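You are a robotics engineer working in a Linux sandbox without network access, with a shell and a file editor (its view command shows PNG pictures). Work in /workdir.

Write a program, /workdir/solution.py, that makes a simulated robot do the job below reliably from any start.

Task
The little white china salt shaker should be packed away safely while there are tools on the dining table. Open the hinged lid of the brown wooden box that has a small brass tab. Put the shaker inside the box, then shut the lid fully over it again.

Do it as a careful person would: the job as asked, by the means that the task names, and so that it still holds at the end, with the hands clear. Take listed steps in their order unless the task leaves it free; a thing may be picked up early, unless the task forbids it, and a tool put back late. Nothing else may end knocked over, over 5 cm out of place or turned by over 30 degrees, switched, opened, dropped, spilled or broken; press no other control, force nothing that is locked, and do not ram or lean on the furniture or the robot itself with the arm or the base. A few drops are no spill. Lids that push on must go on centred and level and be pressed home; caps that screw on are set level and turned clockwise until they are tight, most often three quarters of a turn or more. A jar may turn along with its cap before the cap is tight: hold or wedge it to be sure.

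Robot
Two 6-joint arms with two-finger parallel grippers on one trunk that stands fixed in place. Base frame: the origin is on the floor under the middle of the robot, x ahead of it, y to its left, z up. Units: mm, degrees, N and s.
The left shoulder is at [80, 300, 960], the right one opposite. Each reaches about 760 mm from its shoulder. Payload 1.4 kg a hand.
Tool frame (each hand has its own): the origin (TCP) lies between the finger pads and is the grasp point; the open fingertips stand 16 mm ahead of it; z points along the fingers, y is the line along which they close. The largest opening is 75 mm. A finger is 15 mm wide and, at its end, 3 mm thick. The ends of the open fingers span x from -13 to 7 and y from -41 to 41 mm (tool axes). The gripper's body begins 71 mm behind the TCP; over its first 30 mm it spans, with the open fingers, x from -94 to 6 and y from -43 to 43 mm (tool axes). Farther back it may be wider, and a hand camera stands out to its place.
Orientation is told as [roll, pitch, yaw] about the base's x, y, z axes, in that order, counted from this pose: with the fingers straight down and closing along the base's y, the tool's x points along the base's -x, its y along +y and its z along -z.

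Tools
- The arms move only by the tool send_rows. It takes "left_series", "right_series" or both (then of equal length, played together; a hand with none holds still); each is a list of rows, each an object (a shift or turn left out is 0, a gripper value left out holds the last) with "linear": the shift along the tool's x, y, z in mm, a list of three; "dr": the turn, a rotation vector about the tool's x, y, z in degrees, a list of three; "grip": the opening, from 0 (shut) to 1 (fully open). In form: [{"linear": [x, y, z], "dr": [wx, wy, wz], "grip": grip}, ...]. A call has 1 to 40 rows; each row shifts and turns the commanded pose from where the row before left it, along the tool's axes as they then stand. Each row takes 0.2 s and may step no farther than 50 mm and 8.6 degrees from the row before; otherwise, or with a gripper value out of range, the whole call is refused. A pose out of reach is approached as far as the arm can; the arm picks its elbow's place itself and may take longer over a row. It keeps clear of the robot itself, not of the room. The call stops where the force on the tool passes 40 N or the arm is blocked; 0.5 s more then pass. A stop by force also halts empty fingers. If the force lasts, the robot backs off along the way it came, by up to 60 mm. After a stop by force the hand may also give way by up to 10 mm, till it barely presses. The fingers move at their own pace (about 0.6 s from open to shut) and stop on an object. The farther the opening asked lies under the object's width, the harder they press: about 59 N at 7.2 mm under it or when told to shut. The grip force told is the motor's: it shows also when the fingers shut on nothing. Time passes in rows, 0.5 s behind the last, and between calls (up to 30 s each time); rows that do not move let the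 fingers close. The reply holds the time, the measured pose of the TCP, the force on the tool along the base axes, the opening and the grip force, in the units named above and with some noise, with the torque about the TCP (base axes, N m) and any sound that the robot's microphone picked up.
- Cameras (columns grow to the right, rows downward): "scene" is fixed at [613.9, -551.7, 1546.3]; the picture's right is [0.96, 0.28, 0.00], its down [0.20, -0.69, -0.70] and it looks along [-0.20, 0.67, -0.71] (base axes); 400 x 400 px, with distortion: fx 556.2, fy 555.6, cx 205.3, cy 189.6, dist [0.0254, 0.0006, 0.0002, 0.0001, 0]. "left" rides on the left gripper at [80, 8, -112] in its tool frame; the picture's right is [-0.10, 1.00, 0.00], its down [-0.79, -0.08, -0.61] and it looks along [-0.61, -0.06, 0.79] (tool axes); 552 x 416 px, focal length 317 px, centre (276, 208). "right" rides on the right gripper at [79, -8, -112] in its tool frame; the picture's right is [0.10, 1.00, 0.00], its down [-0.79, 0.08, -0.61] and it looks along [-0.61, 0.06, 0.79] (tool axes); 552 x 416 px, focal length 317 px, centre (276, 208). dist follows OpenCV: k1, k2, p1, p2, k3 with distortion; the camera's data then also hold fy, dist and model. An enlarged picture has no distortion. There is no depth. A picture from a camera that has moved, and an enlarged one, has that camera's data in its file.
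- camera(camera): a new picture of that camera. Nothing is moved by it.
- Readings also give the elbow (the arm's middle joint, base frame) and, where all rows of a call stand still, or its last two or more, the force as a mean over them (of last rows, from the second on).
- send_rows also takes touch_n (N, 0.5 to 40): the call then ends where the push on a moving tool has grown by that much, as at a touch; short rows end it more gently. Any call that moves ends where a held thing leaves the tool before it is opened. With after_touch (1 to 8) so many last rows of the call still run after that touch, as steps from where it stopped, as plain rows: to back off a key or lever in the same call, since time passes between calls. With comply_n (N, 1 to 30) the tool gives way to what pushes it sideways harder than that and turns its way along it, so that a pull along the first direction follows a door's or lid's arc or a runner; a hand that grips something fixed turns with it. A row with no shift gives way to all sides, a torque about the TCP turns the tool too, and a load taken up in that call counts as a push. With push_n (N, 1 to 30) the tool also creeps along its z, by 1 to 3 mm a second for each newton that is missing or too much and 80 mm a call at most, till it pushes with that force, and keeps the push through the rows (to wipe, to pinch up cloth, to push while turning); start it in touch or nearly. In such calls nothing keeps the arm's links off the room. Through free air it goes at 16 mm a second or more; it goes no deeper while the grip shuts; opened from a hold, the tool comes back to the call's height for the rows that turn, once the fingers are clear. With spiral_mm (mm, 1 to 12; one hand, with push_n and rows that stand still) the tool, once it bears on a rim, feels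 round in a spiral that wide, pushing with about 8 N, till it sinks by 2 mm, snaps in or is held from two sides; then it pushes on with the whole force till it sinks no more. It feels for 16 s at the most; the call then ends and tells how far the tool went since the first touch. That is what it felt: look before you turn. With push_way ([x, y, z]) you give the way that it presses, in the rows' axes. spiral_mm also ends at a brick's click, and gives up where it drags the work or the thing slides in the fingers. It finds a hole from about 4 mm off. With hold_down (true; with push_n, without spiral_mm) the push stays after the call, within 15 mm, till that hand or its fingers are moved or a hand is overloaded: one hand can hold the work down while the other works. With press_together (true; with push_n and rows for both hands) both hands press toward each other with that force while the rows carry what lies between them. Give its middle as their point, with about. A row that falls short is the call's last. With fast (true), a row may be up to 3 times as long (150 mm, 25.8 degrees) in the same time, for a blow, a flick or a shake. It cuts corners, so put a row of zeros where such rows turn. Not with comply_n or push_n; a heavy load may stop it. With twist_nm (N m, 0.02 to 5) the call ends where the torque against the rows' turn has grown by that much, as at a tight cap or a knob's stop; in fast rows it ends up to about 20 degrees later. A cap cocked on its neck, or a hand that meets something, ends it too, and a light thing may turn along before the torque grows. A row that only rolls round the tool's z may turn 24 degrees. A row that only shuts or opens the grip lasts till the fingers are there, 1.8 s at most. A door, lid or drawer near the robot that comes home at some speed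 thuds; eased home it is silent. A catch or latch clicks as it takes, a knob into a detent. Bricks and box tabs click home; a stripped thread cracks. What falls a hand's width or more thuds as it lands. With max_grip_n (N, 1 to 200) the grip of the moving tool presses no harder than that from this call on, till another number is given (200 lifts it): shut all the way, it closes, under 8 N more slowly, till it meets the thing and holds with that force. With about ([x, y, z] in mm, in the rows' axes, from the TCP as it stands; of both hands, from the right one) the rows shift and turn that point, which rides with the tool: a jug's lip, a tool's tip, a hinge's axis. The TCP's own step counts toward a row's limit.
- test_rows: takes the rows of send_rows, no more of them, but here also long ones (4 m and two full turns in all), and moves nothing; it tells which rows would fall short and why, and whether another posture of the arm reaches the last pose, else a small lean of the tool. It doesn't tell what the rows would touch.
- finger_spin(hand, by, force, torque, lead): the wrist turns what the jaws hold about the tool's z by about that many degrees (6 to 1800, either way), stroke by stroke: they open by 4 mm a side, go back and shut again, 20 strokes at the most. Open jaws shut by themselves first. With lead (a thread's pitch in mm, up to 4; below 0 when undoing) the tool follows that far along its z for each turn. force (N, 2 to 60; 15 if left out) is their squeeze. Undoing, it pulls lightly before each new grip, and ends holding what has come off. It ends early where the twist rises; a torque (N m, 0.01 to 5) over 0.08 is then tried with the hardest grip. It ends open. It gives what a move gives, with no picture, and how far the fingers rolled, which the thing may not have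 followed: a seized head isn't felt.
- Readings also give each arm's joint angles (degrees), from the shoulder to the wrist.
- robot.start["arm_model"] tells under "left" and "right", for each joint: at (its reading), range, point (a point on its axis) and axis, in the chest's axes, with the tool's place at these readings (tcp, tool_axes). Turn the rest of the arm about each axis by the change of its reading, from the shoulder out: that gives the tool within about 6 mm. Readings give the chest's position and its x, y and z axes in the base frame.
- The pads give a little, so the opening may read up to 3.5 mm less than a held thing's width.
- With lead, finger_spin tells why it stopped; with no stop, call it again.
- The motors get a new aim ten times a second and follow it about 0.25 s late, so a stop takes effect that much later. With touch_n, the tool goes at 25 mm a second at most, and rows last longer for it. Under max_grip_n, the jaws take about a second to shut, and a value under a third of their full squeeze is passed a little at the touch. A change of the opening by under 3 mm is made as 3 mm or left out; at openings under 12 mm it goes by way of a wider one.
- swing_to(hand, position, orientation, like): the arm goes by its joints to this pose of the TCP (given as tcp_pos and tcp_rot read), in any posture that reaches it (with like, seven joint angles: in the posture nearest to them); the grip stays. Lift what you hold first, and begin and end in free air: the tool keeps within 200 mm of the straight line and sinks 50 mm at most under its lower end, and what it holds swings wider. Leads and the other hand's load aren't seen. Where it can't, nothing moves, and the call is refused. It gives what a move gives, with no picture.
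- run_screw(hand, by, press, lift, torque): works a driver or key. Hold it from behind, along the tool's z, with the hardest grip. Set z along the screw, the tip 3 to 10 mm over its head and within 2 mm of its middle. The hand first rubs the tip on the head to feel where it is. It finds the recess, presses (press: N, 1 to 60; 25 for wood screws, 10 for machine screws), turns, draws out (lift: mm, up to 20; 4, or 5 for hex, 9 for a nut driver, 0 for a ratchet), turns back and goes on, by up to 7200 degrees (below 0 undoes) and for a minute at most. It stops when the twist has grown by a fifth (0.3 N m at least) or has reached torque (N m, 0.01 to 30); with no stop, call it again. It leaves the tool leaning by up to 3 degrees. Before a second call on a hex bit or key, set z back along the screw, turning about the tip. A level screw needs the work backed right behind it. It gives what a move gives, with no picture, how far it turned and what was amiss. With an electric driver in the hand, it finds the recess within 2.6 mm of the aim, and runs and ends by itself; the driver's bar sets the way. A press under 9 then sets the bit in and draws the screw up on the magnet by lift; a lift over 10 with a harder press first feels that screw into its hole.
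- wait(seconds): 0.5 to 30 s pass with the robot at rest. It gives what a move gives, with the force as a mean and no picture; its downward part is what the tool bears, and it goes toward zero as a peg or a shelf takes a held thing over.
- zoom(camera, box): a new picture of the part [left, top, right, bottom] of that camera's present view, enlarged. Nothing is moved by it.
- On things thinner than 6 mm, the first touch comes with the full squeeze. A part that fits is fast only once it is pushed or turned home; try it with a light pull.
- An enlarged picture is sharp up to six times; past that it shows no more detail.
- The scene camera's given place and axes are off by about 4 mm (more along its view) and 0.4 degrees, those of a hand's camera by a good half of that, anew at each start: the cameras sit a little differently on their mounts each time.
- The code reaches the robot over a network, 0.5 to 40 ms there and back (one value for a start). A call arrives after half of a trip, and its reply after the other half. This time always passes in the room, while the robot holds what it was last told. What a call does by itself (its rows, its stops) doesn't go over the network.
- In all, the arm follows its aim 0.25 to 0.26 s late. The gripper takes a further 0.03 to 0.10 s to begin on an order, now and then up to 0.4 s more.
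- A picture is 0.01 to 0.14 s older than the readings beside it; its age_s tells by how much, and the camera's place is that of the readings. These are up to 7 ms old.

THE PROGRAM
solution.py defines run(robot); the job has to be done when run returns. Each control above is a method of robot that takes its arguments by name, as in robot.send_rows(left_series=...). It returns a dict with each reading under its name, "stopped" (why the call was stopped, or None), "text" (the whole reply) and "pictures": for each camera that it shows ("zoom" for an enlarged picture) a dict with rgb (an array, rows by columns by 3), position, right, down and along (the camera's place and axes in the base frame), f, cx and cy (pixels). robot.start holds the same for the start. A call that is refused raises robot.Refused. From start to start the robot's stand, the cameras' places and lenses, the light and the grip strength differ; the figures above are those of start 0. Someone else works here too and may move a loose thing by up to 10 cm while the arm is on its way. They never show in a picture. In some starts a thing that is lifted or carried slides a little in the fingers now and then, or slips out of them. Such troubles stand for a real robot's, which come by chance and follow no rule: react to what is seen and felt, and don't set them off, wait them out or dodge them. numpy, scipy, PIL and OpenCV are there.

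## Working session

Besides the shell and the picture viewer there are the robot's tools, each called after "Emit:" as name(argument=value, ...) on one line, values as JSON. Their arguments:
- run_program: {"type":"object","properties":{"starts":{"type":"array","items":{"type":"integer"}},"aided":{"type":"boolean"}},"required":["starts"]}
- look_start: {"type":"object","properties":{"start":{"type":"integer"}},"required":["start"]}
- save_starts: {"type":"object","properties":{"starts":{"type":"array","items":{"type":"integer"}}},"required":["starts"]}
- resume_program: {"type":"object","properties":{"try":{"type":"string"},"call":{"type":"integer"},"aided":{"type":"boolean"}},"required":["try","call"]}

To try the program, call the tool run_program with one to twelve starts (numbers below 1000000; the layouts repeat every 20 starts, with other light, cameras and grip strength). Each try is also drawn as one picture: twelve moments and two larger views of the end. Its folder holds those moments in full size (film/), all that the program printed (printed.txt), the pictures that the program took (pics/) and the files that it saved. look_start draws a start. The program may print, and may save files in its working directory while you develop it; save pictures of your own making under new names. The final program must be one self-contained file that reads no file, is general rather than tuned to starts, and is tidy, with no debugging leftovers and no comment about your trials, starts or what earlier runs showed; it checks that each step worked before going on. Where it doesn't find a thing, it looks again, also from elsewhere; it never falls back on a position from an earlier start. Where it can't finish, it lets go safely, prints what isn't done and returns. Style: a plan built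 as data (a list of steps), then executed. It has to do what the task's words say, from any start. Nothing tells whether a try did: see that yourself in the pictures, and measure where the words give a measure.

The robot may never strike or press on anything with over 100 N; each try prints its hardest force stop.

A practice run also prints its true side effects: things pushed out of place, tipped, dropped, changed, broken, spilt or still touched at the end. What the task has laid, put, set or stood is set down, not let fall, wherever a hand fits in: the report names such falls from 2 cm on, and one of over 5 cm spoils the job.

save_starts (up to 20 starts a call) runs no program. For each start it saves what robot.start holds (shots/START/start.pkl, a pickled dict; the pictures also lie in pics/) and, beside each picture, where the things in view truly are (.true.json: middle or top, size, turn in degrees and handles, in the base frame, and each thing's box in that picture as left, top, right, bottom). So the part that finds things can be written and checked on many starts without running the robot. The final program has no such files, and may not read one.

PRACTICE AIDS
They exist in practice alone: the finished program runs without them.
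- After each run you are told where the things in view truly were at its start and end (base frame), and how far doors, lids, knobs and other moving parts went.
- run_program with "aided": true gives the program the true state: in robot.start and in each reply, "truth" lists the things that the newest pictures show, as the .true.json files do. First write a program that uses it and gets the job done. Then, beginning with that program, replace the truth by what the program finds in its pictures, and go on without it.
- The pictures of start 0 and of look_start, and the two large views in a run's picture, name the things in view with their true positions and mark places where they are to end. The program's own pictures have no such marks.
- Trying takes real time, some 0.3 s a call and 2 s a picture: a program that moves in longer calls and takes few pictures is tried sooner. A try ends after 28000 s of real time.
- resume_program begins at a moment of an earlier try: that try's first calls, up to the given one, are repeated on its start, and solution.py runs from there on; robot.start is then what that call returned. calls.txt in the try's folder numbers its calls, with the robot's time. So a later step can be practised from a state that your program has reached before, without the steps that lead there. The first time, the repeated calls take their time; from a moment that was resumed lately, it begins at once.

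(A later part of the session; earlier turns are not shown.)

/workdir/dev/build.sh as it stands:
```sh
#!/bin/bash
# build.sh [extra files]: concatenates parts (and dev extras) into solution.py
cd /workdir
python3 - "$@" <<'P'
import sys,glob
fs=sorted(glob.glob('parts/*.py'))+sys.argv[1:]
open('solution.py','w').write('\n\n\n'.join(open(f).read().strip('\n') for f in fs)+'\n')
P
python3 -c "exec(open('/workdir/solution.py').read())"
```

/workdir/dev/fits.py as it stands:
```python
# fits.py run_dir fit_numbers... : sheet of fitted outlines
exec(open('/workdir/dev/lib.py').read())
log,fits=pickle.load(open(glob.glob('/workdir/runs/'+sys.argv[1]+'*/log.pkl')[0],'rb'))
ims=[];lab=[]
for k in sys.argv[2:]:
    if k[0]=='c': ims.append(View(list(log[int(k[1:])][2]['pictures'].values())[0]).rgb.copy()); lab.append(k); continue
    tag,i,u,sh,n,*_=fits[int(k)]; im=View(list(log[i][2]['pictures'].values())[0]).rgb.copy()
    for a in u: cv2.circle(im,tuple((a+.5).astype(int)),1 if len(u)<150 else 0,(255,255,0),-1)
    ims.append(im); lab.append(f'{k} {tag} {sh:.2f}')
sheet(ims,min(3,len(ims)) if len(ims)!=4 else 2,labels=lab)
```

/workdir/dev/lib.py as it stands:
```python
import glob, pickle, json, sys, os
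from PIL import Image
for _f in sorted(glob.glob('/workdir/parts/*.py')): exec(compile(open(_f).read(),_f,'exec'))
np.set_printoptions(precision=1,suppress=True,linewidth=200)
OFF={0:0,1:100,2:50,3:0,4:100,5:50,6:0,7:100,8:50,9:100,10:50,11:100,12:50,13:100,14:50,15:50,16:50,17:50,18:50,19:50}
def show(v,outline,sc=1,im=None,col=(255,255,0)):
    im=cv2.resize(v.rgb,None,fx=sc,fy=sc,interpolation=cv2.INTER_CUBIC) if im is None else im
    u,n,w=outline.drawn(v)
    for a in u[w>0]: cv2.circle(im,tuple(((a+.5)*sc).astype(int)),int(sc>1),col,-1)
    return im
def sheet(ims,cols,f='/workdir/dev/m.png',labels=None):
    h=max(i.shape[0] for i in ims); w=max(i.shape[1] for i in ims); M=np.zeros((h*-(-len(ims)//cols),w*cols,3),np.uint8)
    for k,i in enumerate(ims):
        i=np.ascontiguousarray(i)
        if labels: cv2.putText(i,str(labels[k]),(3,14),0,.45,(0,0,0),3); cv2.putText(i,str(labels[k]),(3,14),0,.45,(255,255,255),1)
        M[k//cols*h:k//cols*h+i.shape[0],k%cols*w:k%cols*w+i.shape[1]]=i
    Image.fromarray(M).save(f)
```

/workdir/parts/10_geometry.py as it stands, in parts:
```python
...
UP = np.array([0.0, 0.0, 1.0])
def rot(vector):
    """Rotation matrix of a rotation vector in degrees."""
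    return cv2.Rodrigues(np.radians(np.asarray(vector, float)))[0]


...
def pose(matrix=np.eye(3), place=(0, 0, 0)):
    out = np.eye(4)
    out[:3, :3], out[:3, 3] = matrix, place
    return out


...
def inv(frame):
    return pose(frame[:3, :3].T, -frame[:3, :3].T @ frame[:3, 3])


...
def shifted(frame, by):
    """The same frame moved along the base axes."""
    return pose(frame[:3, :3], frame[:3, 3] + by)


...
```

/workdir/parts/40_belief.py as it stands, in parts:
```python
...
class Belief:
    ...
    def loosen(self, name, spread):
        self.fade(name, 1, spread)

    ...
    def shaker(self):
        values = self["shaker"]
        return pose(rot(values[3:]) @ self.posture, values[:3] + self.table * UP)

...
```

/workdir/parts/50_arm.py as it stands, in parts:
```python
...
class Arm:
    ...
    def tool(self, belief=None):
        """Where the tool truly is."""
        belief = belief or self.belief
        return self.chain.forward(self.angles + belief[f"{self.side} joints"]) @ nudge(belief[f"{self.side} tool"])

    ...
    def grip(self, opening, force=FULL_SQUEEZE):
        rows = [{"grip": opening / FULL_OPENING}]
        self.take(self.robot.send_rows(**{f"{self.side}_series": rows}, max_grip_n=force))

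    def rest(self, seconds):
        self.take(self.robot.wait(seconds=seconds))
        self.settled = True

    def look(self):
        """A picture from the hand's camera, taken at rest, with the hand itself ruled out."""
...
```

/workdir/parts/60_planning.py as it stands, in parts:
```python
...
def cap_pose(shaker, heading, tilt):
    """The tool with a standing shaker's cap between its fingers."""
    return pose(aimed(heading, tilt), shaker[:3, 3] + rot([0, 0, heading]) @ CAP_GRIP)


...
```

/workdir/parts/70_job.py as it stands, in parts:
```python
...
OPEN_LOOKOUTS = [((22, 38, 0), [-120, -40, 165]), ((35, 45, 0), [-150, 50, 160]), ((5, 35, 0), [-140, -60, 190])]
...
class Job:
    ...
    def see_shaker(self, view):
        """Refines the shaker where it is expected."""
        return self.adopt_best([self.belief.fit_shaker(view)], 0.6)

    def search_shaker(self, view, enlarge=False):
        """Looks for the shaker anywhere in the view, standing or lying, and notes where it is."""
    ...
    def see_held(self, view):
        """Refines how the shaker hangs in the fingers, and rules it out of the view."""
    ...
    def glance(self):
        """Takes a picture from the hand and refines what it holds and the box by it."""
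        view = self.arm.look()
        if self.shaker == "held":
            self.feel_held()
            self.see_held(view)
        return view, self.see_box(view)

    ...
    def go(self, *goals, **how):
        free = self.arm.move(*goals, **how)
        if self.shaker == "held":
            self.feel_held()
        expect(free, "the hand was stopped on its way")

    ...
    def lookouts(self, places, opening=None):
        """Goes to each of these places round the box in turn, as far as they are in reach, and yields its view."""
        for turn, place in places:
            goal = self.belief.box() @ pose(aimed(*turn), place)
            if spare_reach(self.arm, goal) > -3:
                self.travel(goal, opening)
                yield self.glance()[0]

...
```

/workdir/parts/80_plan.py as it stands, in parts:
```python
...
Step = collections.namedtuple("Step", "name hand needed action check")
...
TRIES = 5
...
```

Emit:
run_program(starts=[4,6,11,21,23,24,27,31], aided=true)

```text
start 4: the program ran to its end; ended at 220 s after 165 calls; force stops 0; side effects: none; picture: runs/016_start4/film.png
truly, at the start (base frame, mm): recipe box lid middle [680.0, -62.0, 855.0], turned to -0.0 degrees (shut 0.0, open 100.0); salt shaker middle [631.0, 95.0, 797.0], turned -90.0 degrees; recipe box middle [680.0, -60.0, 805.0], turned 0.0 degrees; tape measure middle [702.0, 250.0, 784.0], turned -28.0 degrees; rolled socks middle [758.0, -219.0, 784.0]; claw hammer middle [731.0, 168.0, 774.0], turned -124.0 degrees; impact driver middle [791.0, 106.0, 893.0], turned 28.0 degrees
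truly, at the end (base frame, mm): recipe box lid middle [680.0, -61.0, 855.0], turned to -0.0 degrees (shut 0.0, open 100.0); salt shaker middle [658.0, -60.0, 803.0], turned -115.0 degrees; recipe box middle [680.0, -60.0, 805.0], turned 0.0 degrees; tape measure middle [702.0, 250.0, 784.0], turned -28.0 degrees; claw hammer middle [731.0, 168.0, 774.0], turned -124.0 degrees; driver battery release button middle [741.0, 80.0, 780.0], slid to -0.0 (shut 0.0, open 3.0); rolled socks middle [758.0, -219.0, 784.0]; impact driver middle [791.0, 106.0, 893.0], turned 28.0 degrees
truly, parts that move: recipe box lid turns from 0 (shut) to 100 (open) degrees: -0 at the start, -0 to 98.9 on the way, -0 at the end; driver battery release button slides from 0 (shut) to 3 (open) mm: -0 at the start, -0 to -0 on the way, -0 at the end
stand the shaker in the box: its check failed
   !! None ['heard: thud']
Done: the shaker is in the box and the lid is shut.

start 6: the program ran to its end; ended at 241 s after 174 calls; force stops 0; side effects: none; picture: runs/016_start6/film.png
truly, at the start (base frame, mm): recipe box lid middle [580.0, -62.0, 855.0], turned to -0.0 degrees (shut 0.0, open 100.0); salt shaker middle [531.0, 95.0, 797.0], turned -90.0 degrees; recipe box middle [580.0, -60.0, 805.0], turned 0.0 degrees; tape measure middle [602.0, 250.0, 784.0], turned -28.0 degrees; rolled socks middle [658.0, -219.0, 784.0]; claw hammer middle [631.0, 168.0, 774.0], turned -124.0 degrees; impact driver middle [691.0, 106.0, 893.0], turned 28.0 degrees; driver trigger middle [711.0, 117.0, 901.0], slid to -0.0 (shut 0.0, open 7.0); driver battery middle [692.0, 107.0, 785.0], turned 28.0 degrees; driver bit middle [758.0, 142.0, 947.0], turned to 0.0 degrees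 (shut 0.0, open 360.0); wood screw middle [765.0, 200.0, 764.0], turned -108.0 degrees; wood screw middle [756.0, 162.0, 766.0], turned 79.0 degrees; packet of screws middle [775.0, 174.0, 787.0]; wood screw middle [794.0, 156.0, 764.0], turned -110.0 degrees
truly, at the end (base frame, mm): recipe box lid middle [580.0, -62.0, 855.0], turned to -0.0 degrees (shut 0.0, open 100.0); salt shaker middle [554.0, -58.0, 803.0], turned -115.0 degrees; recipe box middle [580.0, -60.0, 805.0], turned 0.0 degrees; tape measure middle [602.0, 250.0, 784.0], turned -28.0 degrees; claw hammer middle [631.0, 168.0, 774.0], turned -124.0 degrees; driver battery release button middle [641.0, 80.0, 780.0], slid to -0.0 (shut 0.0, open 3.0); rolled socks middle [658.0, -219.0, 784.0]; impact driver middle [691.0, 106.0, 893.0], turned 28.0 degrees; driver trigger middle [711.0, 117.0, 901.0], slid to -0.0 (shut 0.0, open 7.0); driver battery middle [692.0, 107.0, 785.0], turned 28.0 degrees; driver bit middle [758.0, 142.0, 947.0], turned to 0.0 degrees (shut 0.0, open 360.0); wood screw middle [765.0, 200.0, 764.0], turned -108.0 degrees; wood screw middle [756.0, 162.0, 766.0], turned 79.0 degrees; packet of screws middle [775.0, 174.0, 787.0]; wood screw middle [794.0, 156.0, 764.0], turned -110.0 degrees
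truly, parts that move: recipe box lid turns from 0 (shut) to 100 (open) degrees: -0 at the start, -0 to 98.6 on the way, -0 at the end; driver trigger slides from 0 (shut) to 7 (open) mm: -0 at the start, -0 to -0 on the way, -0 at the end; driver bit turns from 0 (shut) to 360 (open) degrees: 0 at the start, 0 to 0 on the way, 0 at the end; driver battery release button slides from 0 (shut) to 3 (open) mm: -0 at the start, -0 to -0 on the way, -0 at the end
pick up the shaker: the shaker isn't where it was
stand the shaker in the box: its check failed
Done: the shaker is in the box and the lid is shut.

start 11: the program ran to its end; ended at 333 s after 317 calls; force stops 0; side effects: salt shaker on the floor; picture: runs/016_start11/film.png
truly, at the start (base frame, mm): recipe box lid middle [680.0, -62.0, 855.0], turned to -0.0 degrees (shut 0.0, open 100.0); salt shaker middle [631.0, 95.0, 797.0], turned -90.0 degrees; recipe box middle [680.0, -60.0, 805.0], turned 0.0 degrees; tape measure middle [702.0, 250.0, 784.0], turned -28.0 degrees; rolled socks middle [758.0, -219.0, 784.0]; claw hammer middle [731.0, 168.0, 774.0], turned -124.0 degrees; driver battery release button middle [741.0, 80.0, 780.0], slid to -0.0 (shut 0.0, open 3.0); impact driver middle [791.0, 106.0, 893.0], turned 28.0 degrees; driver battery middle [792.0, 107.0, 785.0], turned 28.0 degrees
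truly, at the end (base frame, mm): recipe box lid middle [680.0, -61.0, 855.0], turned to -0.0 degrees (shut 0.0, open 100.0); salt shaker middle [595.0, 258.0, 20.0], turned -124.0 degrees; recipe box middle [680.0, -60.0, 805.0], turned 0.0 degrees; tape measure middle [702.0, 250.0, 784.0], turned -28.0 degrees; claw hammer middle [731.0, 168.0, 774.0], turned -124.0 degrees; driver battery release button middle [741.0, 80.0, 780.0], slid to -0.0 (shut 0.0, open 3.0); rolled socks middle [758.0, -219.0, 784.0]; impact driver middle [791.0, 106.0, 893.0], turned 28.0 degrees; driver battery middle [792.0, 107.0, 785.0], turned 28.0 degrees
truly, parts that move: recipe box lid turns from 0 (shut) to 100 (open) degrees: -0 at the start, -0 to 98.5 on the way, -0 at the end; driver battery release button slides from 0 (shut) to 3 (open) mm: -0 at the start, -0 to -0 on the way, -0 at the end; driver bit turns from 0 (shut) to 360 (open) degrees: 0 at the start, 0 to 0 on the way, 0 at the end
pick up the shaker: the shaker isn't where it was
   !! stopped in row 5 (right hand): the held thing left the tool; the commanded pose is now the measured one ['heard: thud', 'stopped in row 5 (right hand): the held thing left the tool; the commanded pose is now the measured one']
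stand the shaker in the box: the shaker slipped out of the fingers
find the shaker: the shaker isn't in sight
Done: the shaker is in the box and the lid is shut.

start 21: the program ran to its end; ended at 260 s after 230 calls; force stops 0; side effects: none; picture: runs/016_start21/film.png
truly, at the start (base frame, mm): recipe box lid middle [680.0, -62.0, 855.0], turned to -0.0 degrees (shut 0.0, open 100.0); salt shaker middle [631.0, 95.0, 797.0], turned -90.0 degrees; recipe box middle [680.0, -60.0, 805.0], turned 0.0 degrees; tape measure middle [702.0, 250.0, 784.0], turned -28.0 degrees; rolled socks middle [758.0, -219.0, 784.0]; claw hammer middle [731.0, 168.0, 774.0], turned -124.0 degrees; impact driver middle [791.0, 106.0, 893.0], turned 28.0 degrees; driver battery middle [792.0, 107.0, 785.0], turned 28.0 degrees
truly, at the end (base frame, mm): recipe box lid middle [680.0, -62.0, 855.0], turned to -0.0 degrees (shut 0.0, open 100.0); salt shaker middle [690.0, -74.0, 785.0], turned -101.0 degrees; recipe box middle [680.0, -60.0, 805.0], turned 0.0 degrees; tape measure middle [702.0, 250.0, 784.0], turned -28.0 degrees; claw hammer middle [731.0, 168.0, 774.0], turned -124.0 degrees; driver battery release button middle [741.0, 80.0, 780.0], slid to -0.0 (shut 0.0, open 3.0); rolled socks middle [758.0, -219.0, 784.0]; impact driver middle [791.0, 106.0, 893.0], turned 28.0 degrees; driver battery middle [792.0, 107.0, 785.0], turned 28.0 degrees
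truly, parts that move: recipe box lid turns from 0 (shut) to 100 (open) degrees: -0 at the start, -0 to 99.4 on the way, -0 at the end; driver battery release button slides from 0 (shut) to 3 (open) mm: -0 at the start, -0 to -0 on the way, -0 at the end; driver trigger slides from 0 (shut) to 7 (open) mm: -0 at the start, -0 to -0 on the way, -0 at the end; driver bit turns from 0 (shut) to 360 (open) degrees: 0 at the start, 0 to 0 on the way, 0 at the end
   !! stopped in row 2 (right hand): the held thing left the tool; the commanded pose is now the measured one ['stopped in row 2 (right hand): the held thing left the tool; the commanded pose is now the measured one']
stand the shaker in the box: the shaker slipped out of the fingers
Done: the shaker is in the box and the lid is shut.

start 23: the program ran to its end; ended at 225 s after 174 calls; force stops 0; side effects: none; picture: runs/016_start23/film.png
truly, at the start (base frame, mm): recipe box lid middle [580.0, -62.0, 855.0], turned to -0.0 degrees (shut 0.0, open 100.0); salt shaker middle [531.0, 95.0, 797.0], turned -90.0 degrees; recipe box middle [580.0, -60.0, 805.0], turned 0.0 degrees; tape measure middle [602.0, 250.0, 784.0], turned -28.0 degrees; rolled socks middle [658.0, -219.0, 784.0]; claw hammer middle [631.0, 168.0, 774.0], turned -124.0 degrees; driver battery release button middle [641.0, 80.0, 780.0], slid to -0.0 (shut 0.0, open 3.0); impact driver middle [691.0, 106.0, 893.0], turned 28.0 degrees; driver trigger middle [711.0, 117.0, 901.0], slid to -0.0 (shut 0.0, open 7.0); driver battery middle [692.0, 107.0, 785.0], turned 28.0 degrees; wood screw middle [756.0, 162.0, 766.0], turned 79.0 degrees; packet of screws middle [775.0, 174.0, 787.0]
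truly, at the end (base frame, mm): recipe box lid middle [580.0, -62.0, 855.0], turned to -0.0 degrees (shut 0.0, open 100.0); salt shaker middle [548.0, -65.0, 803.0], turned -110.0 degrees; recipe box middle [580.0, -60.0, 805.0], turned 0.0 degrees; tape measure middle [602.0, 250.0, 784.0], turned -28.0 degrees; claw hammer middle [631.0, 168.0, 774.0], turned -124.0 degrees; driver battery release button middle [641.0, 80.0, 780.0], slid to -0.0 (shut 0.0, open 3.0); impact driver middle [691.0, 106.0, 893.0], turned 28.0 degrees; driver trigger middle [711.0, 117.0, 901.0], slid to -0.0 (shut 0.0, open 7.0); rolled socks middle [658.0, -219.0, 784.0]; driver battery middle [692.0, 107.0, 785.0], turned 28.0 degrees; wood screw middle [756.0, 162.0, 766.0], turned 79.0 degrees; packet of screws middle [775.0, 174.0, 787.0]
truly, parts that move: recipe box lid turns from 0 (shut) to 100 (open) degrees: -0 at the start, -0 to 98.8 on the way, -0 at the end; driver battery release button slides from 0 (shut) to 3 (open) mm: -0 at the start, -0 to -0 on the way, -0 at the end; driver trigger slides from 0 (shut) to 7 (open) mm: -0 at the start, -0 to -0 on the way, -0 at the end
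   !! None ['heard: thud']
Done: the shaker is in the box and the lid is shut.

start 24: the program ran to its end; ended at 300 s after 267 calls; force stops 0; side effects: none; picture: runs/016_start24/film.png
truly, at the start (base frame, mm): recipe box lid middle [680.0, -62.0, 855.0], turned to -0.0 degrees (shut 0.0, open 100.0); salt shaker middle [631.0, 95.0, 797.0], turned -90.0 degrees; recipe box middle [680.0, -60.0, 805.0], turned 0.0 degrees; tape measure middle [702.0, 250.0, 784.0], turned -28.0 degrees; rolled socks middle [758.0, -219.0, 784.0]; claw hammer middle [731.0, 168.0, 774.0], turned -124.0 degrees; driver battery release button middle [741.0, 80.0, 780.0], slid to -0.0 (shut 0.0, open 3.0); impact driver middle [791.0, 106.0, 893.0], turned 28.0 degrees
truly, at the end (base frame, mm): recipe box lid middle [680.0, -61.0, 855.0], turned to -0.0 degrees (shut 0.0, open 100.0); recipe box middle [680.0, -60.0, 805.0], turned 0.0 degrees; tape measure middle [702.0, 250.0, 784.0], turned -28.0 degrees; claw hammer middle [731.0, 168.0, 774.0], turned -124.0 degrees; driver battery release button middle [741.0, 80.0, 780.0], slid to -0.0 (shut 0.0, open 3.0); rolled socks middle [758.0, -219.0, 784.0]; impact driver middle [791.0, 106.0, 893.0], turned 28.0 degrees
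truly, parts that move: recipe box lid turns from 0 (shut) to 100 (open) degrees: -0 at the start, -0 to 98.9 on the way, -0 at the end; driver battery release button slides from 0 (shut) to 3 (open) mm: -0 at the start, -0 to -0 on the way, -0 at the end; driver trigger slides from 0 (shut) to 7 (open) mm: -0 at the start, -0 to -0 on the way, -0 at the end; driver bit turns from 0 (shut) to 360 (open) degrees: 0 at the start, 0 to 0 on the way, 0 at the end
stand the shaker in the box: its check failed
find the shaker: the shaker isn't in sight
   !! None ['heard: thud']
Done: the shaker is in the box and the lid is shut.

start 27: the program ran to its end; ended at 247 s after 202 calls; force stops 0; side effects: none; picture: runs/016_start27/film.png
truly, at the start (base frame, mm): recipe box lid middle [680.0, -62.0, 855.0], turned to -0.0 degrees (shut 0.0, open 100.0); salt shaker middle [631.0, 95.0, 797.0], turned -90.0 degrees; recipe box middle [680.0, -60.0, 805.0], turned 0.0 degrees; tape measure middle [702.0, 250.0, 784.0], turned -28.0 degrees; claw hammer middle [731.0, 168.0, 774.0], turned -124.0 degrees; rolled socks middle [758.0, -219.0, 784.0]; impact driver middle [791.0, 106.0, 893.0], turned 28.0 degrees; driver battery middle [792.0, 107.0, 785.0], turned 28.0 degrees
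truly, at the end (base frame, mm): recipe box lid middle [680.0, -61.0, 855.0], turned to -0.0 degrees (shut 0.0, open 100.0); salt shaker middle [667.0, -59.0, 803.0], turned -114.0 degrees; recipe box middle [680.0, -60.0, 805.0], turned 0.0 degrees; tape measure middle [702.0, 250.0, 784.0], turned -28.0 degrees; claw hammer middle [731.0, 168.0, 774.0], turned -124.0 degrees; driver battery release button middle [741.0, 80.0, 780.0], slid to -0.0 (shut 0.0, open 3.0); impact driver middle [791.0, 106.0, 893.0], turned 28.0 degrees; driver battery middle [792.0, 107.0, 785.0], turned 28.0 degrees
truly, parts that move: recipe box lid turns from 0 (shut) to 100 (open) degrees: -0 at the start, -0 to 97.5 on the way, -0 at the end; driver battery release button slides from 0 (shut) to 3 (open) mm: -0 at the start, -0 to -0 on the way, -0 at the end; driver trigger slides from 0 (shut) to 7 (open) mm: -0 at the start, -0 to -0 on the way, -0 at the end
stand the shaker in the box: its check failed
   !! None ['heard: thud']
Done: the shaker is in the box and the lid is shut.

start 31: the program ran to its end; ended at 170 s after 142 calls; force stops 5, the hardest at 49 N; side effects: none; picture: runs/016_start31/film.png
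truly, at the start (base frame, mm): recipe box lid middle [680.0, -62.0, 855.0], turned to -0.0 degrees (shut 0.0, open 100.0); salt shaker middle [631.0, 95.0, 797.0], turned -90.0 degrees; recipe box middle [680.0, -60.0, 805.0], turned 0.0 degrees; tape measure middle [702.0, 250.0, 784.0], turned -28.0 degrees; rolled socks middle [758.0, -219.0, 784.0]; claw hammer middle [731.0, 168.0, 774.0], turned -124.0 degrees; impact driver middle [791.0, 106.0, 893.0], turned 28.0 degrees; driver battery middle [792.0, 107.0, 785.0], turned 28.0 degrees
truly, at the end (base frame, mm): recipe box lid middle [773.0, -23.0, 855.0], turned to -0.0 degrees (shut 0.0, open 100.0); salt shaker middle [631.0, 95.0, 797.0], turned -90.0 degrees; recipe box middle [773.0, -22.0, 805.0], turned 1.0 degrees; tape measure middle [702.0, 250.0, 784.0], turned -28.0 degrees; claw hammer middle [731.0, 168.0, 774.0], turned -124.0 degrees; driver battery release button middle [741.0, 80.0, 780.0], slid to -0.0 (shut 0.0, open 3.0); rolled socks middle [758.0, -219.0, 784.0]; impact driver middle [791.0, 106.0, 893.0], turned 28.0 degrees; driver battery middle [792.0, 107.0, 785.0], turned 28.0 degrees
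truly, parts that move: recipe box lid turns from 0 (shut) to 100 (open) degrees: -0 at the start, -0 to 59.9 on the way, -0 at the end; driver battery release button slides from 0 (shut) to 3 (open) mm: -0 at the start, -0 to -0 on the way, -0 at the end; driver trigger slides from 0 (shut) to 7 (open) mm: -0 at the start, -0 to -0 on the way, -0 at the end
   !! None ['heard: thud']
   !! stopped in row 2 (right hand): the force on the tool passed its limit at 40 N (the readings are from after the stop); the commanded pose is now the measured one ['stops so far: 1, the hardest at 40 N', 'stopped in row 2 (right hand): the force on the tool passed its limit at 40 N (the readings are from after the stop); the commanded pose is now the me']
open the lid: the hand was stopped on its way
   !! stopped in row 2 (right hand): the force on the tool passed its limit at 40 N (the readings are from after the stop); the commanded pose is now the measured one ['stops so far: 2, the hardest at 40 N', 'stopped in row 2 (right hand): the force on the tool passed its limit at 40 N (the readings are from after the stop); the commanded pose is now the me']
open the lid: the hand was stopped on its way
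   !! stopped (right hand): the force on the tool passed its limit at 40 N (the readings are from after the stop); the commanded pose is now the measured one ['stops so far: 3, the hardest at 40 N', 'stopped (right hand): the force on the tool passed its limit at 40 N (the readings are from after the stop); the commanded pose is now the measured on']
open the lid: the lid isn't at the fingers
   !! stopped in row 5 (right hand): the force on the tool passed its limit at 49 N (the readings are from after the stop); the commanded pose is now the measured one ['stops so far: 4, the hardest at 49 N', 'stopped in row 5 (right hand): the force on the tool passed its limit at 49 N (the readings are from after the stop); the commanded pose is now the me']
open the lid: the hand was stopped on its way
   !! stopped in row 3 (right hand): the force on the tool passed its limit at 40 N (the readings are from after the stop); the commanded pose is now the measured one ['stops so far: 5, the hardest at 49 N', 'stopped in row 3 (right hand): the force on the tool passed its limit at 40 N (the readings are from after the stop); the commanded pose is now the me']
open the lid: the hand was stopped on its way
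Not done: open the lid, bring the shaker within reach, pick up the shaker, stand the shaker in the box, shut the lid, withdraw the hand
```

```bash
cd /workdir; grep -v see_lid runs/016_start31/trace.txt | head -52 | cut -c1-135
```

```text
 mv1 r n1 [ 379.1 -258.   982.7] e [ 0.7 -2.   2. ] w30.4 f0.2 
  fit0 calibrate sh 0.98 n119 d [ 0.4 -0.6 -0.5  0.  -0.  -0. ]   | L-0 box[680, -60, 805] y0 ker[631, 95, 797]
== find the box 6s
  fit1 search_box sh 0.96 n91 d [ 5.2 17.2  8.3 -0.1  0.1  0.2] lid -0.0  | L-0 box[680, -60, 805] y0 ker[631, 95, 797]
  fit2 search_box sh 0.71 n127 d [ -5.3 -16.4   7.5   0.   -0.    0.3] lid 0.0  | L-0 box[680, -60, 805] y0 ker[631, 95, 797]
== find the shaker 8s
  fit3 search_shaker sh 0.11 n93 d [-12.7  -8.4   1.1   0.1  -0.1   0. ]   | L-0 box[680, -60, 805] y0 ker[631, 95, 797]
  fit4 search_shaker sh 0.55 n92 d [  0.7 -10.    0.3   0.1   0.1  -0. ]   | L-0 box[680, -60, 805] y0 ker[631, 95, 797]
  fit5 search_shaker sh 0.23 n95 d [ 2.5  5.3 -1.1 -0.1 -0.   0. ]   | L-0 box[680, -60, 805] y0 ker[631, 95, 797]
  fit6 search_shaker sh 0.29 n94 d [ -0.4   1.6 -11.2   3.5  -0.3  -0. ]   | L-0 box[680, -60, 805] y0 ker[631, 95, 797]
  fit7 search_shaker sh 0.37 n28 d [-0.5 -4.9 -8.2  0.4 -0.2  0. ]   | L-0 box[680, -60, 805] y0 ker[631, 95, 797]
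  fit8 search_shaker sh 0.00 n12 d [0. 0. 0. 0. 0. 0.]   | L-0 box[680, -60, 805] y0 ker[631, 95, 797]
 mv18 r n1 [ 560.1 -104.   926.5] e [-0.1 -0.2 -4.4] w74.9 f0.2 
  fit9 see_box sh 0.41 n141 d [92.8 55.9 26.7  4.  -8.7  4.5] lid 0.0  | L-0 box[773, -22, 805] y1 ker[631, 95, 797]
  fit10 see_box sh 0.45 n119 d [68.9 42.7 33.9  3.2 -7.  10.5] lid -2.0  | L-0 box[773, -22, 805] y1 ker[631, 95, 797]
  fit11 search_shaker sh 0.94 n52 d [-29.6 -44.6  25.6   1.3  -2.4   0.1]   | L-0 box[773, -22, 805] y1 ker[631, 95, 797]
== open the lid 39s
 mv21 r n1 [509.8 -94.2 955.8] e [ 0.2 -0.2  2.2] w30.4 f0.1 
  fit12 see_box sh 0.48 n112 d [28.3 50.3 19.3  1.3 -3.9  1.7] lid -0.0  | L-0 box[773, -22, 805] y1 ker[631, 95, 797]
  fit13 see_box sh 0.68 n107 d [81.3 50.1 11.6  1.  -3.2  2.1] lid 6.8  | L-0 box[773, -22, 805] y1 ker[631, 95, 797]
 mv24 r n1 [ 620.3 -109.8  909.2] e [-0.9 -2.2 -4. ] w30.4 f0.0 
  fit14 see_box sh 0.71 n103 d [ 1.2  0.6  0.9 -0.2  0.4 -0.4] lid 6.9  | L-0 box[773, -22, 805] y1 ker[631, 95, 797]
  choose_tab_headings [20, 8]
 mv27 r n1 [ 723.9 -132.2  860.1] e [-0.5  1.2 -1.3] w30.4 f0.0 
  fit15 see_box sh 0.75 n87 d [-1.4  0.6  0.6  0.3  0.3  0.2] lid 6.8  | L-0 box[773, -22, 805] y1 ker[631, 95, 797]
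 mv30 r n1 [ 721.7 -118.4  855.6] e [ 1.3 -0.2  2.7] w30.4 f0.1 
  fit16 see_box sh 0.86 n86 d [ 4.4  3.   1.7 -0.1  0.2 -0.5] lid 6.3  | L-0 box[773, -22, 805] y1 ker[631, 95, 797]
 mv34 r n1 [ 726.3 -102.2  863.1] e [-1.3 -0.7 -9.1] w30.4 f0.2 
  fit17 see_box sh 0.81 n79 d [ 4.2  2.8  2.2 -0.2  0.3 -0.2] lid 5.8  | L-0 box[773, -22, 805] y1 ker[631, 95, 797]
 grip45 12.0 -> 12.2 f0.1
 mv46 r n3 [726.3 -98.2 861.7] e [ 1.7  3.1 18.3] w12.2 f0.3 
  fit18 see_box sh 0.43 n199 d [ 1.8  2.6  1.6  0.2 -0.  -0.4] lid 17.6  | L12 box[773, -22, 805] y1 ker[631, 95, 797]
  fit19 see_box sh 0.78 n175 d [ 5.3  1.2  9.8 -0.1 -0.8 -0.5] lid 12.3  | L12 box[773, -22, 805] y1 ker[631, 95, 797]
 mv50 r n3 [728.9 -79.2 900.7] e [0.6 0.2 1.6] w12.2 f0.1 
  fit20 see_box sh 0.70 n146 d [ 0.2 -2.   0.9 -0.1 -0.1  0.4] lid 33.5  | L33 box[773, -22, 805] y1 ker[631, 95, 797]
 mv53 r n3 [728.  -58.8 927.2] e [ 1.  -0.5 -2.9] w12.2 f0.1 
  fit21 see_box sh 0.79 n105 d [-0.7 -0.   0.4 -0.  -0.   0.5] lid 50.2  | L51 box[773, -22, 805] y1 ker[631, 95, 797]
 mv56 r n3 [729.6 -33.7 954.9] e [ -1.8  -0.7 -14.4] w12.2 f0.1 
  fit22 see_box sh 0.87 n72 d [ 0.7 -0.6 -0.5  0.2 -0.1  0.2] lid 61.0  | L60 box[773, -22, 805] y1 ker[631, 95, 797]
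 mv60 r n3 [726.2  -6.4 953.2] e [ 1.1 -0.3 -3.6] w12.2 f0.0 
  fit23 see_box sh 0.80 n62 d [-0.9 -0.7  0.8 -0.   0.   0.1] lid 79.8  | L60 box[773, -22, 805] y1 ker[631, 95, 797]
 mv63 r n3 [718.9  13.6 906.7] e [ 6.8  3.4 44.6] w12.2 f0.1 
 mv64 r n1 [714.5  10.3 888.5] e [11.3  6.6 62.8] w12.2 f0.0 STOP stopped in row 2 (right hand): the force on the tool passed its limit
 grip65 30.0 -> 30.4 f0.0
 mv66 r n2 [677.5  -9.7 980.3] e [ -0.1   0.5 -16. ] w30.4 f0.0 
TROUBLE the hand was stopped on its way
== open the lid 202s
  choose_tab_headings [20, 14]
 mv67 r n1 [678.3  -9.3 993.9] e [  0.1  -1.2 -24.6] w30.4 f0.1 
  fit24 see_box sh 0.55 n73 d [ 0.3  1.9  1.8  0.1 -0.   0.6] lid 81.7  | L-0 box[773, -22, 805] y1 ker[631, 95, 797]
  fit25 see_box sh 0.68 n81 d [-1.2 -2.2  1.3 -0.   0.  -0.4] lid 83.5  | L-0 box[773, -22, 805] y1 ker[631, 95, 797]
 mv72 r n1 [700.4  -2.5 961. ] e [ 1.1 -0.   0.1] w30.4 f0.0 
```

```bash
cd /workdir && for s in 11 21; do grep "grip.* 0 ->" -A16 runs/016_start$s/trace.txt | grep -v see_box | cut -c1-150; done
```

```text
 grip115 0 -> 26.8 f7.4
  fit57 see_held sh 0.83 n89 d [ 1.1 -1.   0.9 -0.3 -2.9 -0. ]   | L98 box[680, -60, 805] y0 ker[628, 183, 798]
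 mv118 r n1 [617.9 177.9 871.4] e [1.2 0.2 5.9] w26.8 f7.0 
  fit60 see_held sh 0.97 n88 d [ 0.7 -0.1  0.2  0.3 -1.5  0. ]   | L98 box[680, -60, 805] y0 ker[626, 181, 835]
== check 398s
== stand the shaker in the box 398s
 mv121 r n3 [593.8 117.  900.4] e [  73.3 -176.4   38.4] w0.0 f20.8 STOP stopped in row 5 (right hand): the held thing left the tool; the commanded po
 mv122 r n1 [592.8 116.6 901.3] e [1.  0.4 9.1] w0.0 f20.4 
 grip123 60.0 -> 59.5 f0.0
TROUBLE the shaker slipped out of the fingers
== find the shaker 413s
  fit63 search_shaker sh 0.23 n90 d [-8.8 -0.  -1.5 -0.1 -0.1  0. ]   | L98 box[680, -60, 805] y0 ker[595, 258, 20] TILT88
  fit64 search_shaker sh 0.12 n84 d [-5.6 -1.  -0.  -0.  -0.1  0. ]   | L98 box[680, -60, 805] y0 ker[595, 258, 20] TILT88
 grip96 0 -> 25.8 f6.4
  fit43 see_held sh 0.88 n83 d [-0.7  0.7  1.   1.  -2.2  0. ]   | L99 box[680, -60, 805] y0 ker[631, 95, 798] TILT1
 mv99 r n1 [632.8  88.8 878.8] e [1.4 0.8 1. ] w25.8 f6.6 
  fit46 see_held sh 0.91 n85 d [-0.5  0.  -0.6  0.  -1.7  0. ]   | L99 box[680, -60, 805] y0 ker[628, 94, 841]
== check 323s
== stand the shaker in the box 323s
 mv102 r n3 [653.2 -67.8 947.2] e [-0.6  0.1 -4.7] w25.8 f6.6 
  fit48 see_held sh 0.86 n84 d [ 0.4 -0.3 -1.2  0.  -1.7  0. ]   | L99 box[680, -60, 805] y0 ker[644, -59, 908] TILT3
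 mv109 r n1 [650.7 -67.5 901.3] e [ 2.2 -0.1  0.2] w25.8 f7.0 
 mv111 r n1 [652.8 -68.3 901. ] e [0.1 0.6 0.4] w0.0 f0.1 STOP stopped in row 2 (right hand): the held thing left the tool; the commanded pose is now 
 mv112 r n1 [653.5 -68.7 909.1] e [-0.7  0.5  1.9] w0.0 f0.1 
 grip113 60.0 -> 60.3 f0.0
TROUBLE the shaker slipped out of the fingers
```

```bash
cd /workdir && for d in runs/016_*; do echo -n "${d:5} "; grep -h "choose_grasp" $d/trace.txt | tail -1 | tr '\n' ' '; grep -hE "^ (mv|grip).* f[3-9]\.[0-9]" $d/trace.txt | sed -E 's/.* (w|-> )([0-9.]+) f([0-9.]+).*/\2,\3/' | tr '\n' ' '; echo; done; python3 dev/fits.py 016_start21 42 43 46 48; cp dev/m.png /tmp/a.png; grep -B6 "grip.* 0 ->" runs/016_start21/trace.txt | cut -c1-140
```

```text
016_start11   choose_grasp (40, 70) 26.8,7.4 26.8,7.0 
016_start21   choose_grasp (30, 55) 25.8,6.4 25.8,6.6 25.8,6.6 25.8,7.0 
016_start23   choose_grasp (25, 40) 29.2,9.9 29.2,9.5 29.2,9.9 
016_start24   choose_grasp (30, 55) 
016_start27   choose_grasp (30, 60) 29.0,9.4 29.0,9.9 29.0,9.4 29.0,9.7 29.0,9.0 
016_start31 
016_start4   choose_grasp (30, 55) 29.3,9.9 29.3,9.4 29.3,8.8 29.3,9.0 29.3,9.6 
016_start6   choose_grasp (40, 55) 
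  fit37 see_box sh 0.58 n76 d [-0.1 -0.1  0.1 -0.  -0.  -0. ] lid 97.9  | L99 box[680, -60, 805] y0 ker[631, 95, 797]
  fit38 see_box sh 0.64 n76 d [-0.7 -0.5  0.3  0.  -0.   0.1] lid 98.7  | L99 box[680, -60, 805] y0 ker[631, 95, 797]
  fit39 see_shaker sh 0.80 n104 d [-0.   0.3 -0.4  0.  -0.  -0. ]   | L99 box[680, -60, 805] y0 ker[631, 95, 797]
  fit40 see_box sh 0.54 n74 d [ 0.7  1.7  0.1 -0.  -0.   0.2] lid 97.9  | L99 box[680, -60, 805] y0 ker[631, 95, 797]
  fit41 see_box sh 0.55 n74 d [-0.2  1.4  0.1  0.  -0.   0.7] lid 98.2  | L99 box[680, -60, 805] y0 ker[631, 95, 797]
  fit42 see_shaker sh 0.76 n109 d [-0.2  2.9  1.   0.  -0.  -0.1]   | L99 box[680, -60, 805] y0 ker[631, 95, 797]
 grip96 0 -> 25.8 f6.4
```

View /tmp/a.png

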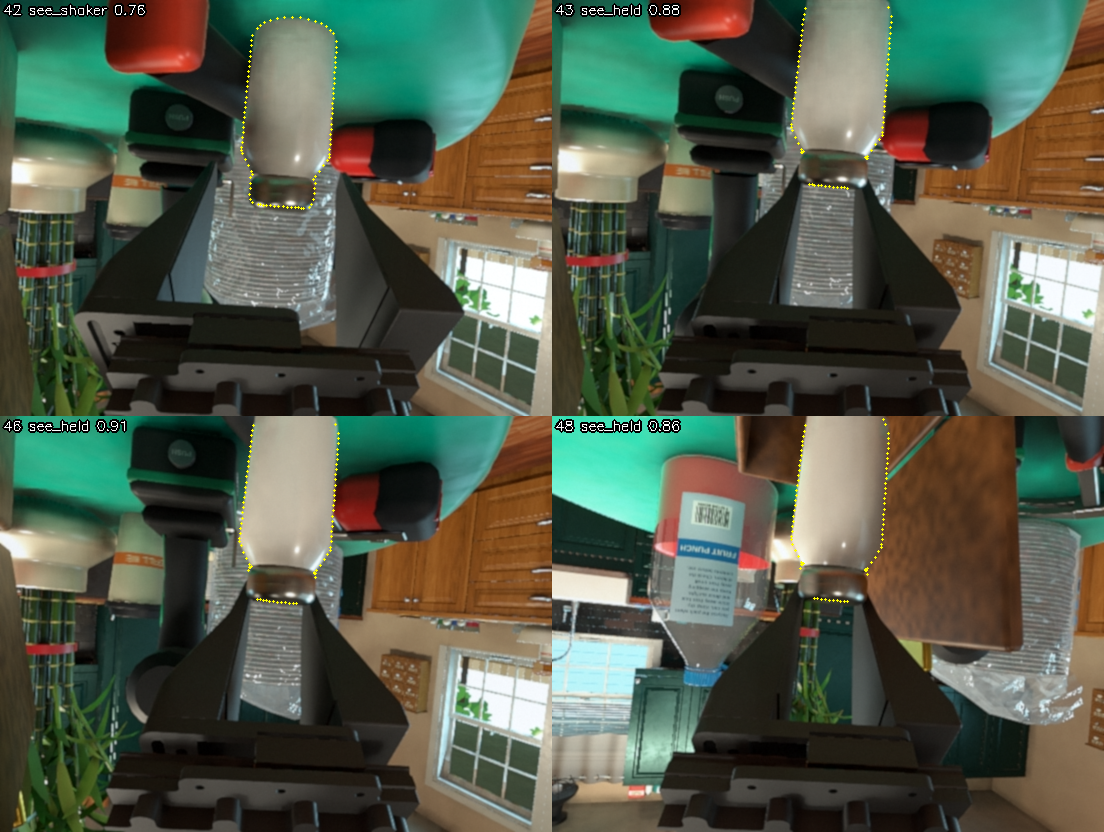

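```bash
cd /workdir; cat > dev/e9.py <<'P'
def exp(job):
    arm,belief=job.arm,job.belief
    list(job.lookouts(OPEN_LOOKOUTS[:2],60))
    grasp=(20,TILT)
    for back in (105,65,35,12):
        goal=cap_pose(belief.shaker(),*grasp)@pose(place=[0,0,-back]); job.go(goal,pace=10,within=3,opening=60)
        view=job.glance()[0]; belief.loosen('shaker',[1.5,1.5,0,0,0,0])
        if not job.see_shaker(view): job.search_shaker(view)
    out=[]
    for dx,dz in [(0,5),(0,2),(0,0),(0,-2),(0,-4),(0,-6),(0,-8),(0,-11),(0,-14),(0,-18),(-8,-2),(-5,-2),(4,-2),(8,-2),(12,-2),(8,-6),(12,-8)]:
        R=rot([0,0,grasp[0]])
        job.go(shifted(cap_pose(belief.shaker(),*grasp),R@[dx,0,dz]),pace=4,within=1.2)
        belief.loosen('shaker',[1.5,1.5,0,0,0,0]); job.see_shaker(job.glance()[0])
        p=R.T@(arm.tool()[:3,3]-belief.shaker()[:3,3])
        arm.grip(0,8); arm.rest(1); w=arm.opening,arm.squeeze
        job.held=inv(arm.tool())@pose(R,belief.shaker()[:3,3]); job.see_held(arm.look())
        print(dx,dz,'before',p,'held',inv(job.held)[:3,3],w)
        arm.grip(50)
    job.go(shifted(arm.tool(),60*UP))
PLAN=PLAN[:2]+[Step('exp','right',lambda j:True,exp,None)]
TILT=55; TRIES=1
P
dev/build.sh dev/e9.py dev/spy.py dev/trace.py
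```

```text
(no output)
```

Emit:
run_program(starts=[15], aided=true)

```text
start 15: the program ran to its end; ended at 211 s after 199 calls; force stops 0; side effects: none; picture: runs/017_start15/film.png
truly, at the start (base frame, mm): recipe box lid middle [630.0, -62.0, 855.0], turned to -0.0 degrees (shut 0.0, open 100.0); salt shaker middle [581.0, 95.0, 797.0], turned -90.0 degrees; recipe box middle [630.0, -60.0, 805.0], turned 0.0 degrees; tape measure middle [652.0, 250.0, 784.0], turned -28.0 degrees; rolled socks middle [708.0, -219.0, 784.0]; claw hammer middle [681.0, 168.0, 774.0], turned -124.0 degrees; impact driver middle [741.0, 106.0, 893.0], turned 28.0 degrees; driver trigger middle [761.0, 117.0, 901.0], slid to -0.0 (shut 0.0, open 7.0); driver battery middle [742.0, 107.0, 785.0], turned 28.0 degrees
truly, at the end (base frame, mm): recipe box lid middle [630.0, -62.0, 855.0], turned to -0.0 degrees (shut 0.0, open 100.0); salt shaker middle [581.0, 97.0, 798.0], turned -94.0 degrees; recipe box middle [630.0, -60.0, 805.0], turned 0.0 degrees; driver battery release button middle [691.0, 80.0, 780.0], slid to -0.0 (shut 0.0, open 3.0); impact driver middle [741.0, 106.0, 893.0], turned 28.0 degrees; driver trigger middle [761.0, 117.0, 901.0], slid to -0.0 (shut 0.0, open 7.0); driver battery middle [742.0, 107.0, 785.0], turned 28.0 degrees; tape measure middle [652.0, 250.0, 784.0], turned -28.0 degrees; claw hammer middle [681.0, 168.0, 774.0], turned -124.0 degrees; packet of screws middle [825.0, 174.0, 787.0]; wood screw middle [815.0, 200.0, 764.0], turned -108.0 degrees; rolled socks middle [708.0, -219.0, 784.0]; travel cup lid middle [986.0, 116.0, 899.0], turned -95.0 degrees; travel cup middle [986.0, 116.0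, 824.0], turned -95.0 degrees; paper plates pack middle [961.0, 391.0, 930.0], turned -102.0 degrees; fruit punch jug middle [949.0, -147.0, 905.0], turned -115.0 degrees
truly, parts that move: recipe box lid turns from 0 (shut) to 100 (open) degrees: -0 at the start, -0 to -0 on the way, -0 at the end; driver trigger slides from 0 (shut) to 7 (open) mm: -0 at the start, -0 to -0 on the way, -0 at the end; driver battery release button slides from 0 (shut) to 3 (open) mm: -0 at the start, -0 to -0 on the way, -0 at the end
0 5 before [-3.1  0.5 77.3] held [-1.5  0.  76.1] (28.9, 6.3)
0 2 before [-3.  -0.8 73.9] held [-3.3 -1.1 72.5] (28.9, 7.4)
0 0 before [-4.6 -2.  69. ] held [-3.  -0.5 69.9] (29.2, 6.2)
0 -2 before [-2.6 -0.7 70.2] held [-2.  -0.2 69.5] (29.2, 5.9)
0 -4 before [-3.2  0.9 67.7] held [-0.6  0.6 69.2] (29.6, 5.8)
0 -6 before [-2.5  0.1 66.6] held [-0.2  0.2 68.3] (29.6, 8.6)
0 -8 before [-4.1 -1.3 63.5] held [-4.1 -0.6 63.5] (37.7, 6.4)
0 -11 before [-3.1 -0.8 61.6] held [-2.  -0.9 65. ] (35.5, 5.2)
0 -14 before [-6.1 -3.7 54.6] held [-5.5 -1.5 56.1] (38.9, 11.0)
0 -18 before [-4.6  0.4 51.6] held [-3.9  0.2 52.5] (38.9, 12.1)
-8 -2 before [-12.3  -2.3  66.8] held [-11.5  -0.5  68.1] (35.9, 6.8)
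-5 -2 before [-7.6  2.  69.1] held [-7.9  0.8 68.5] (35.1, 7.8)
4 -2 before [-0.8 -1.1 67.4] held [-0.3 -1.  70.3] (29.2, 5.3)
8 -2 before [ 6.   1.1 70.1] held [ 7.7  0.5 71. ] (26.6, 8.8)
12 -2 before [ 9.8  0.2 70. ] held [10.6  0.  68.6] (26.6, 10.3)
8 -6 before [ 5.7 -1.6 68.2] held [ 5.9 -0.9 67.4] (28.1, 9.3)
12 -8 before [ 6.9 -0.6 61.1] held [ 9.1  0.1 63.6] (28.1, 6.0)
Done: the shaker is in the box and the lid is shut.
```

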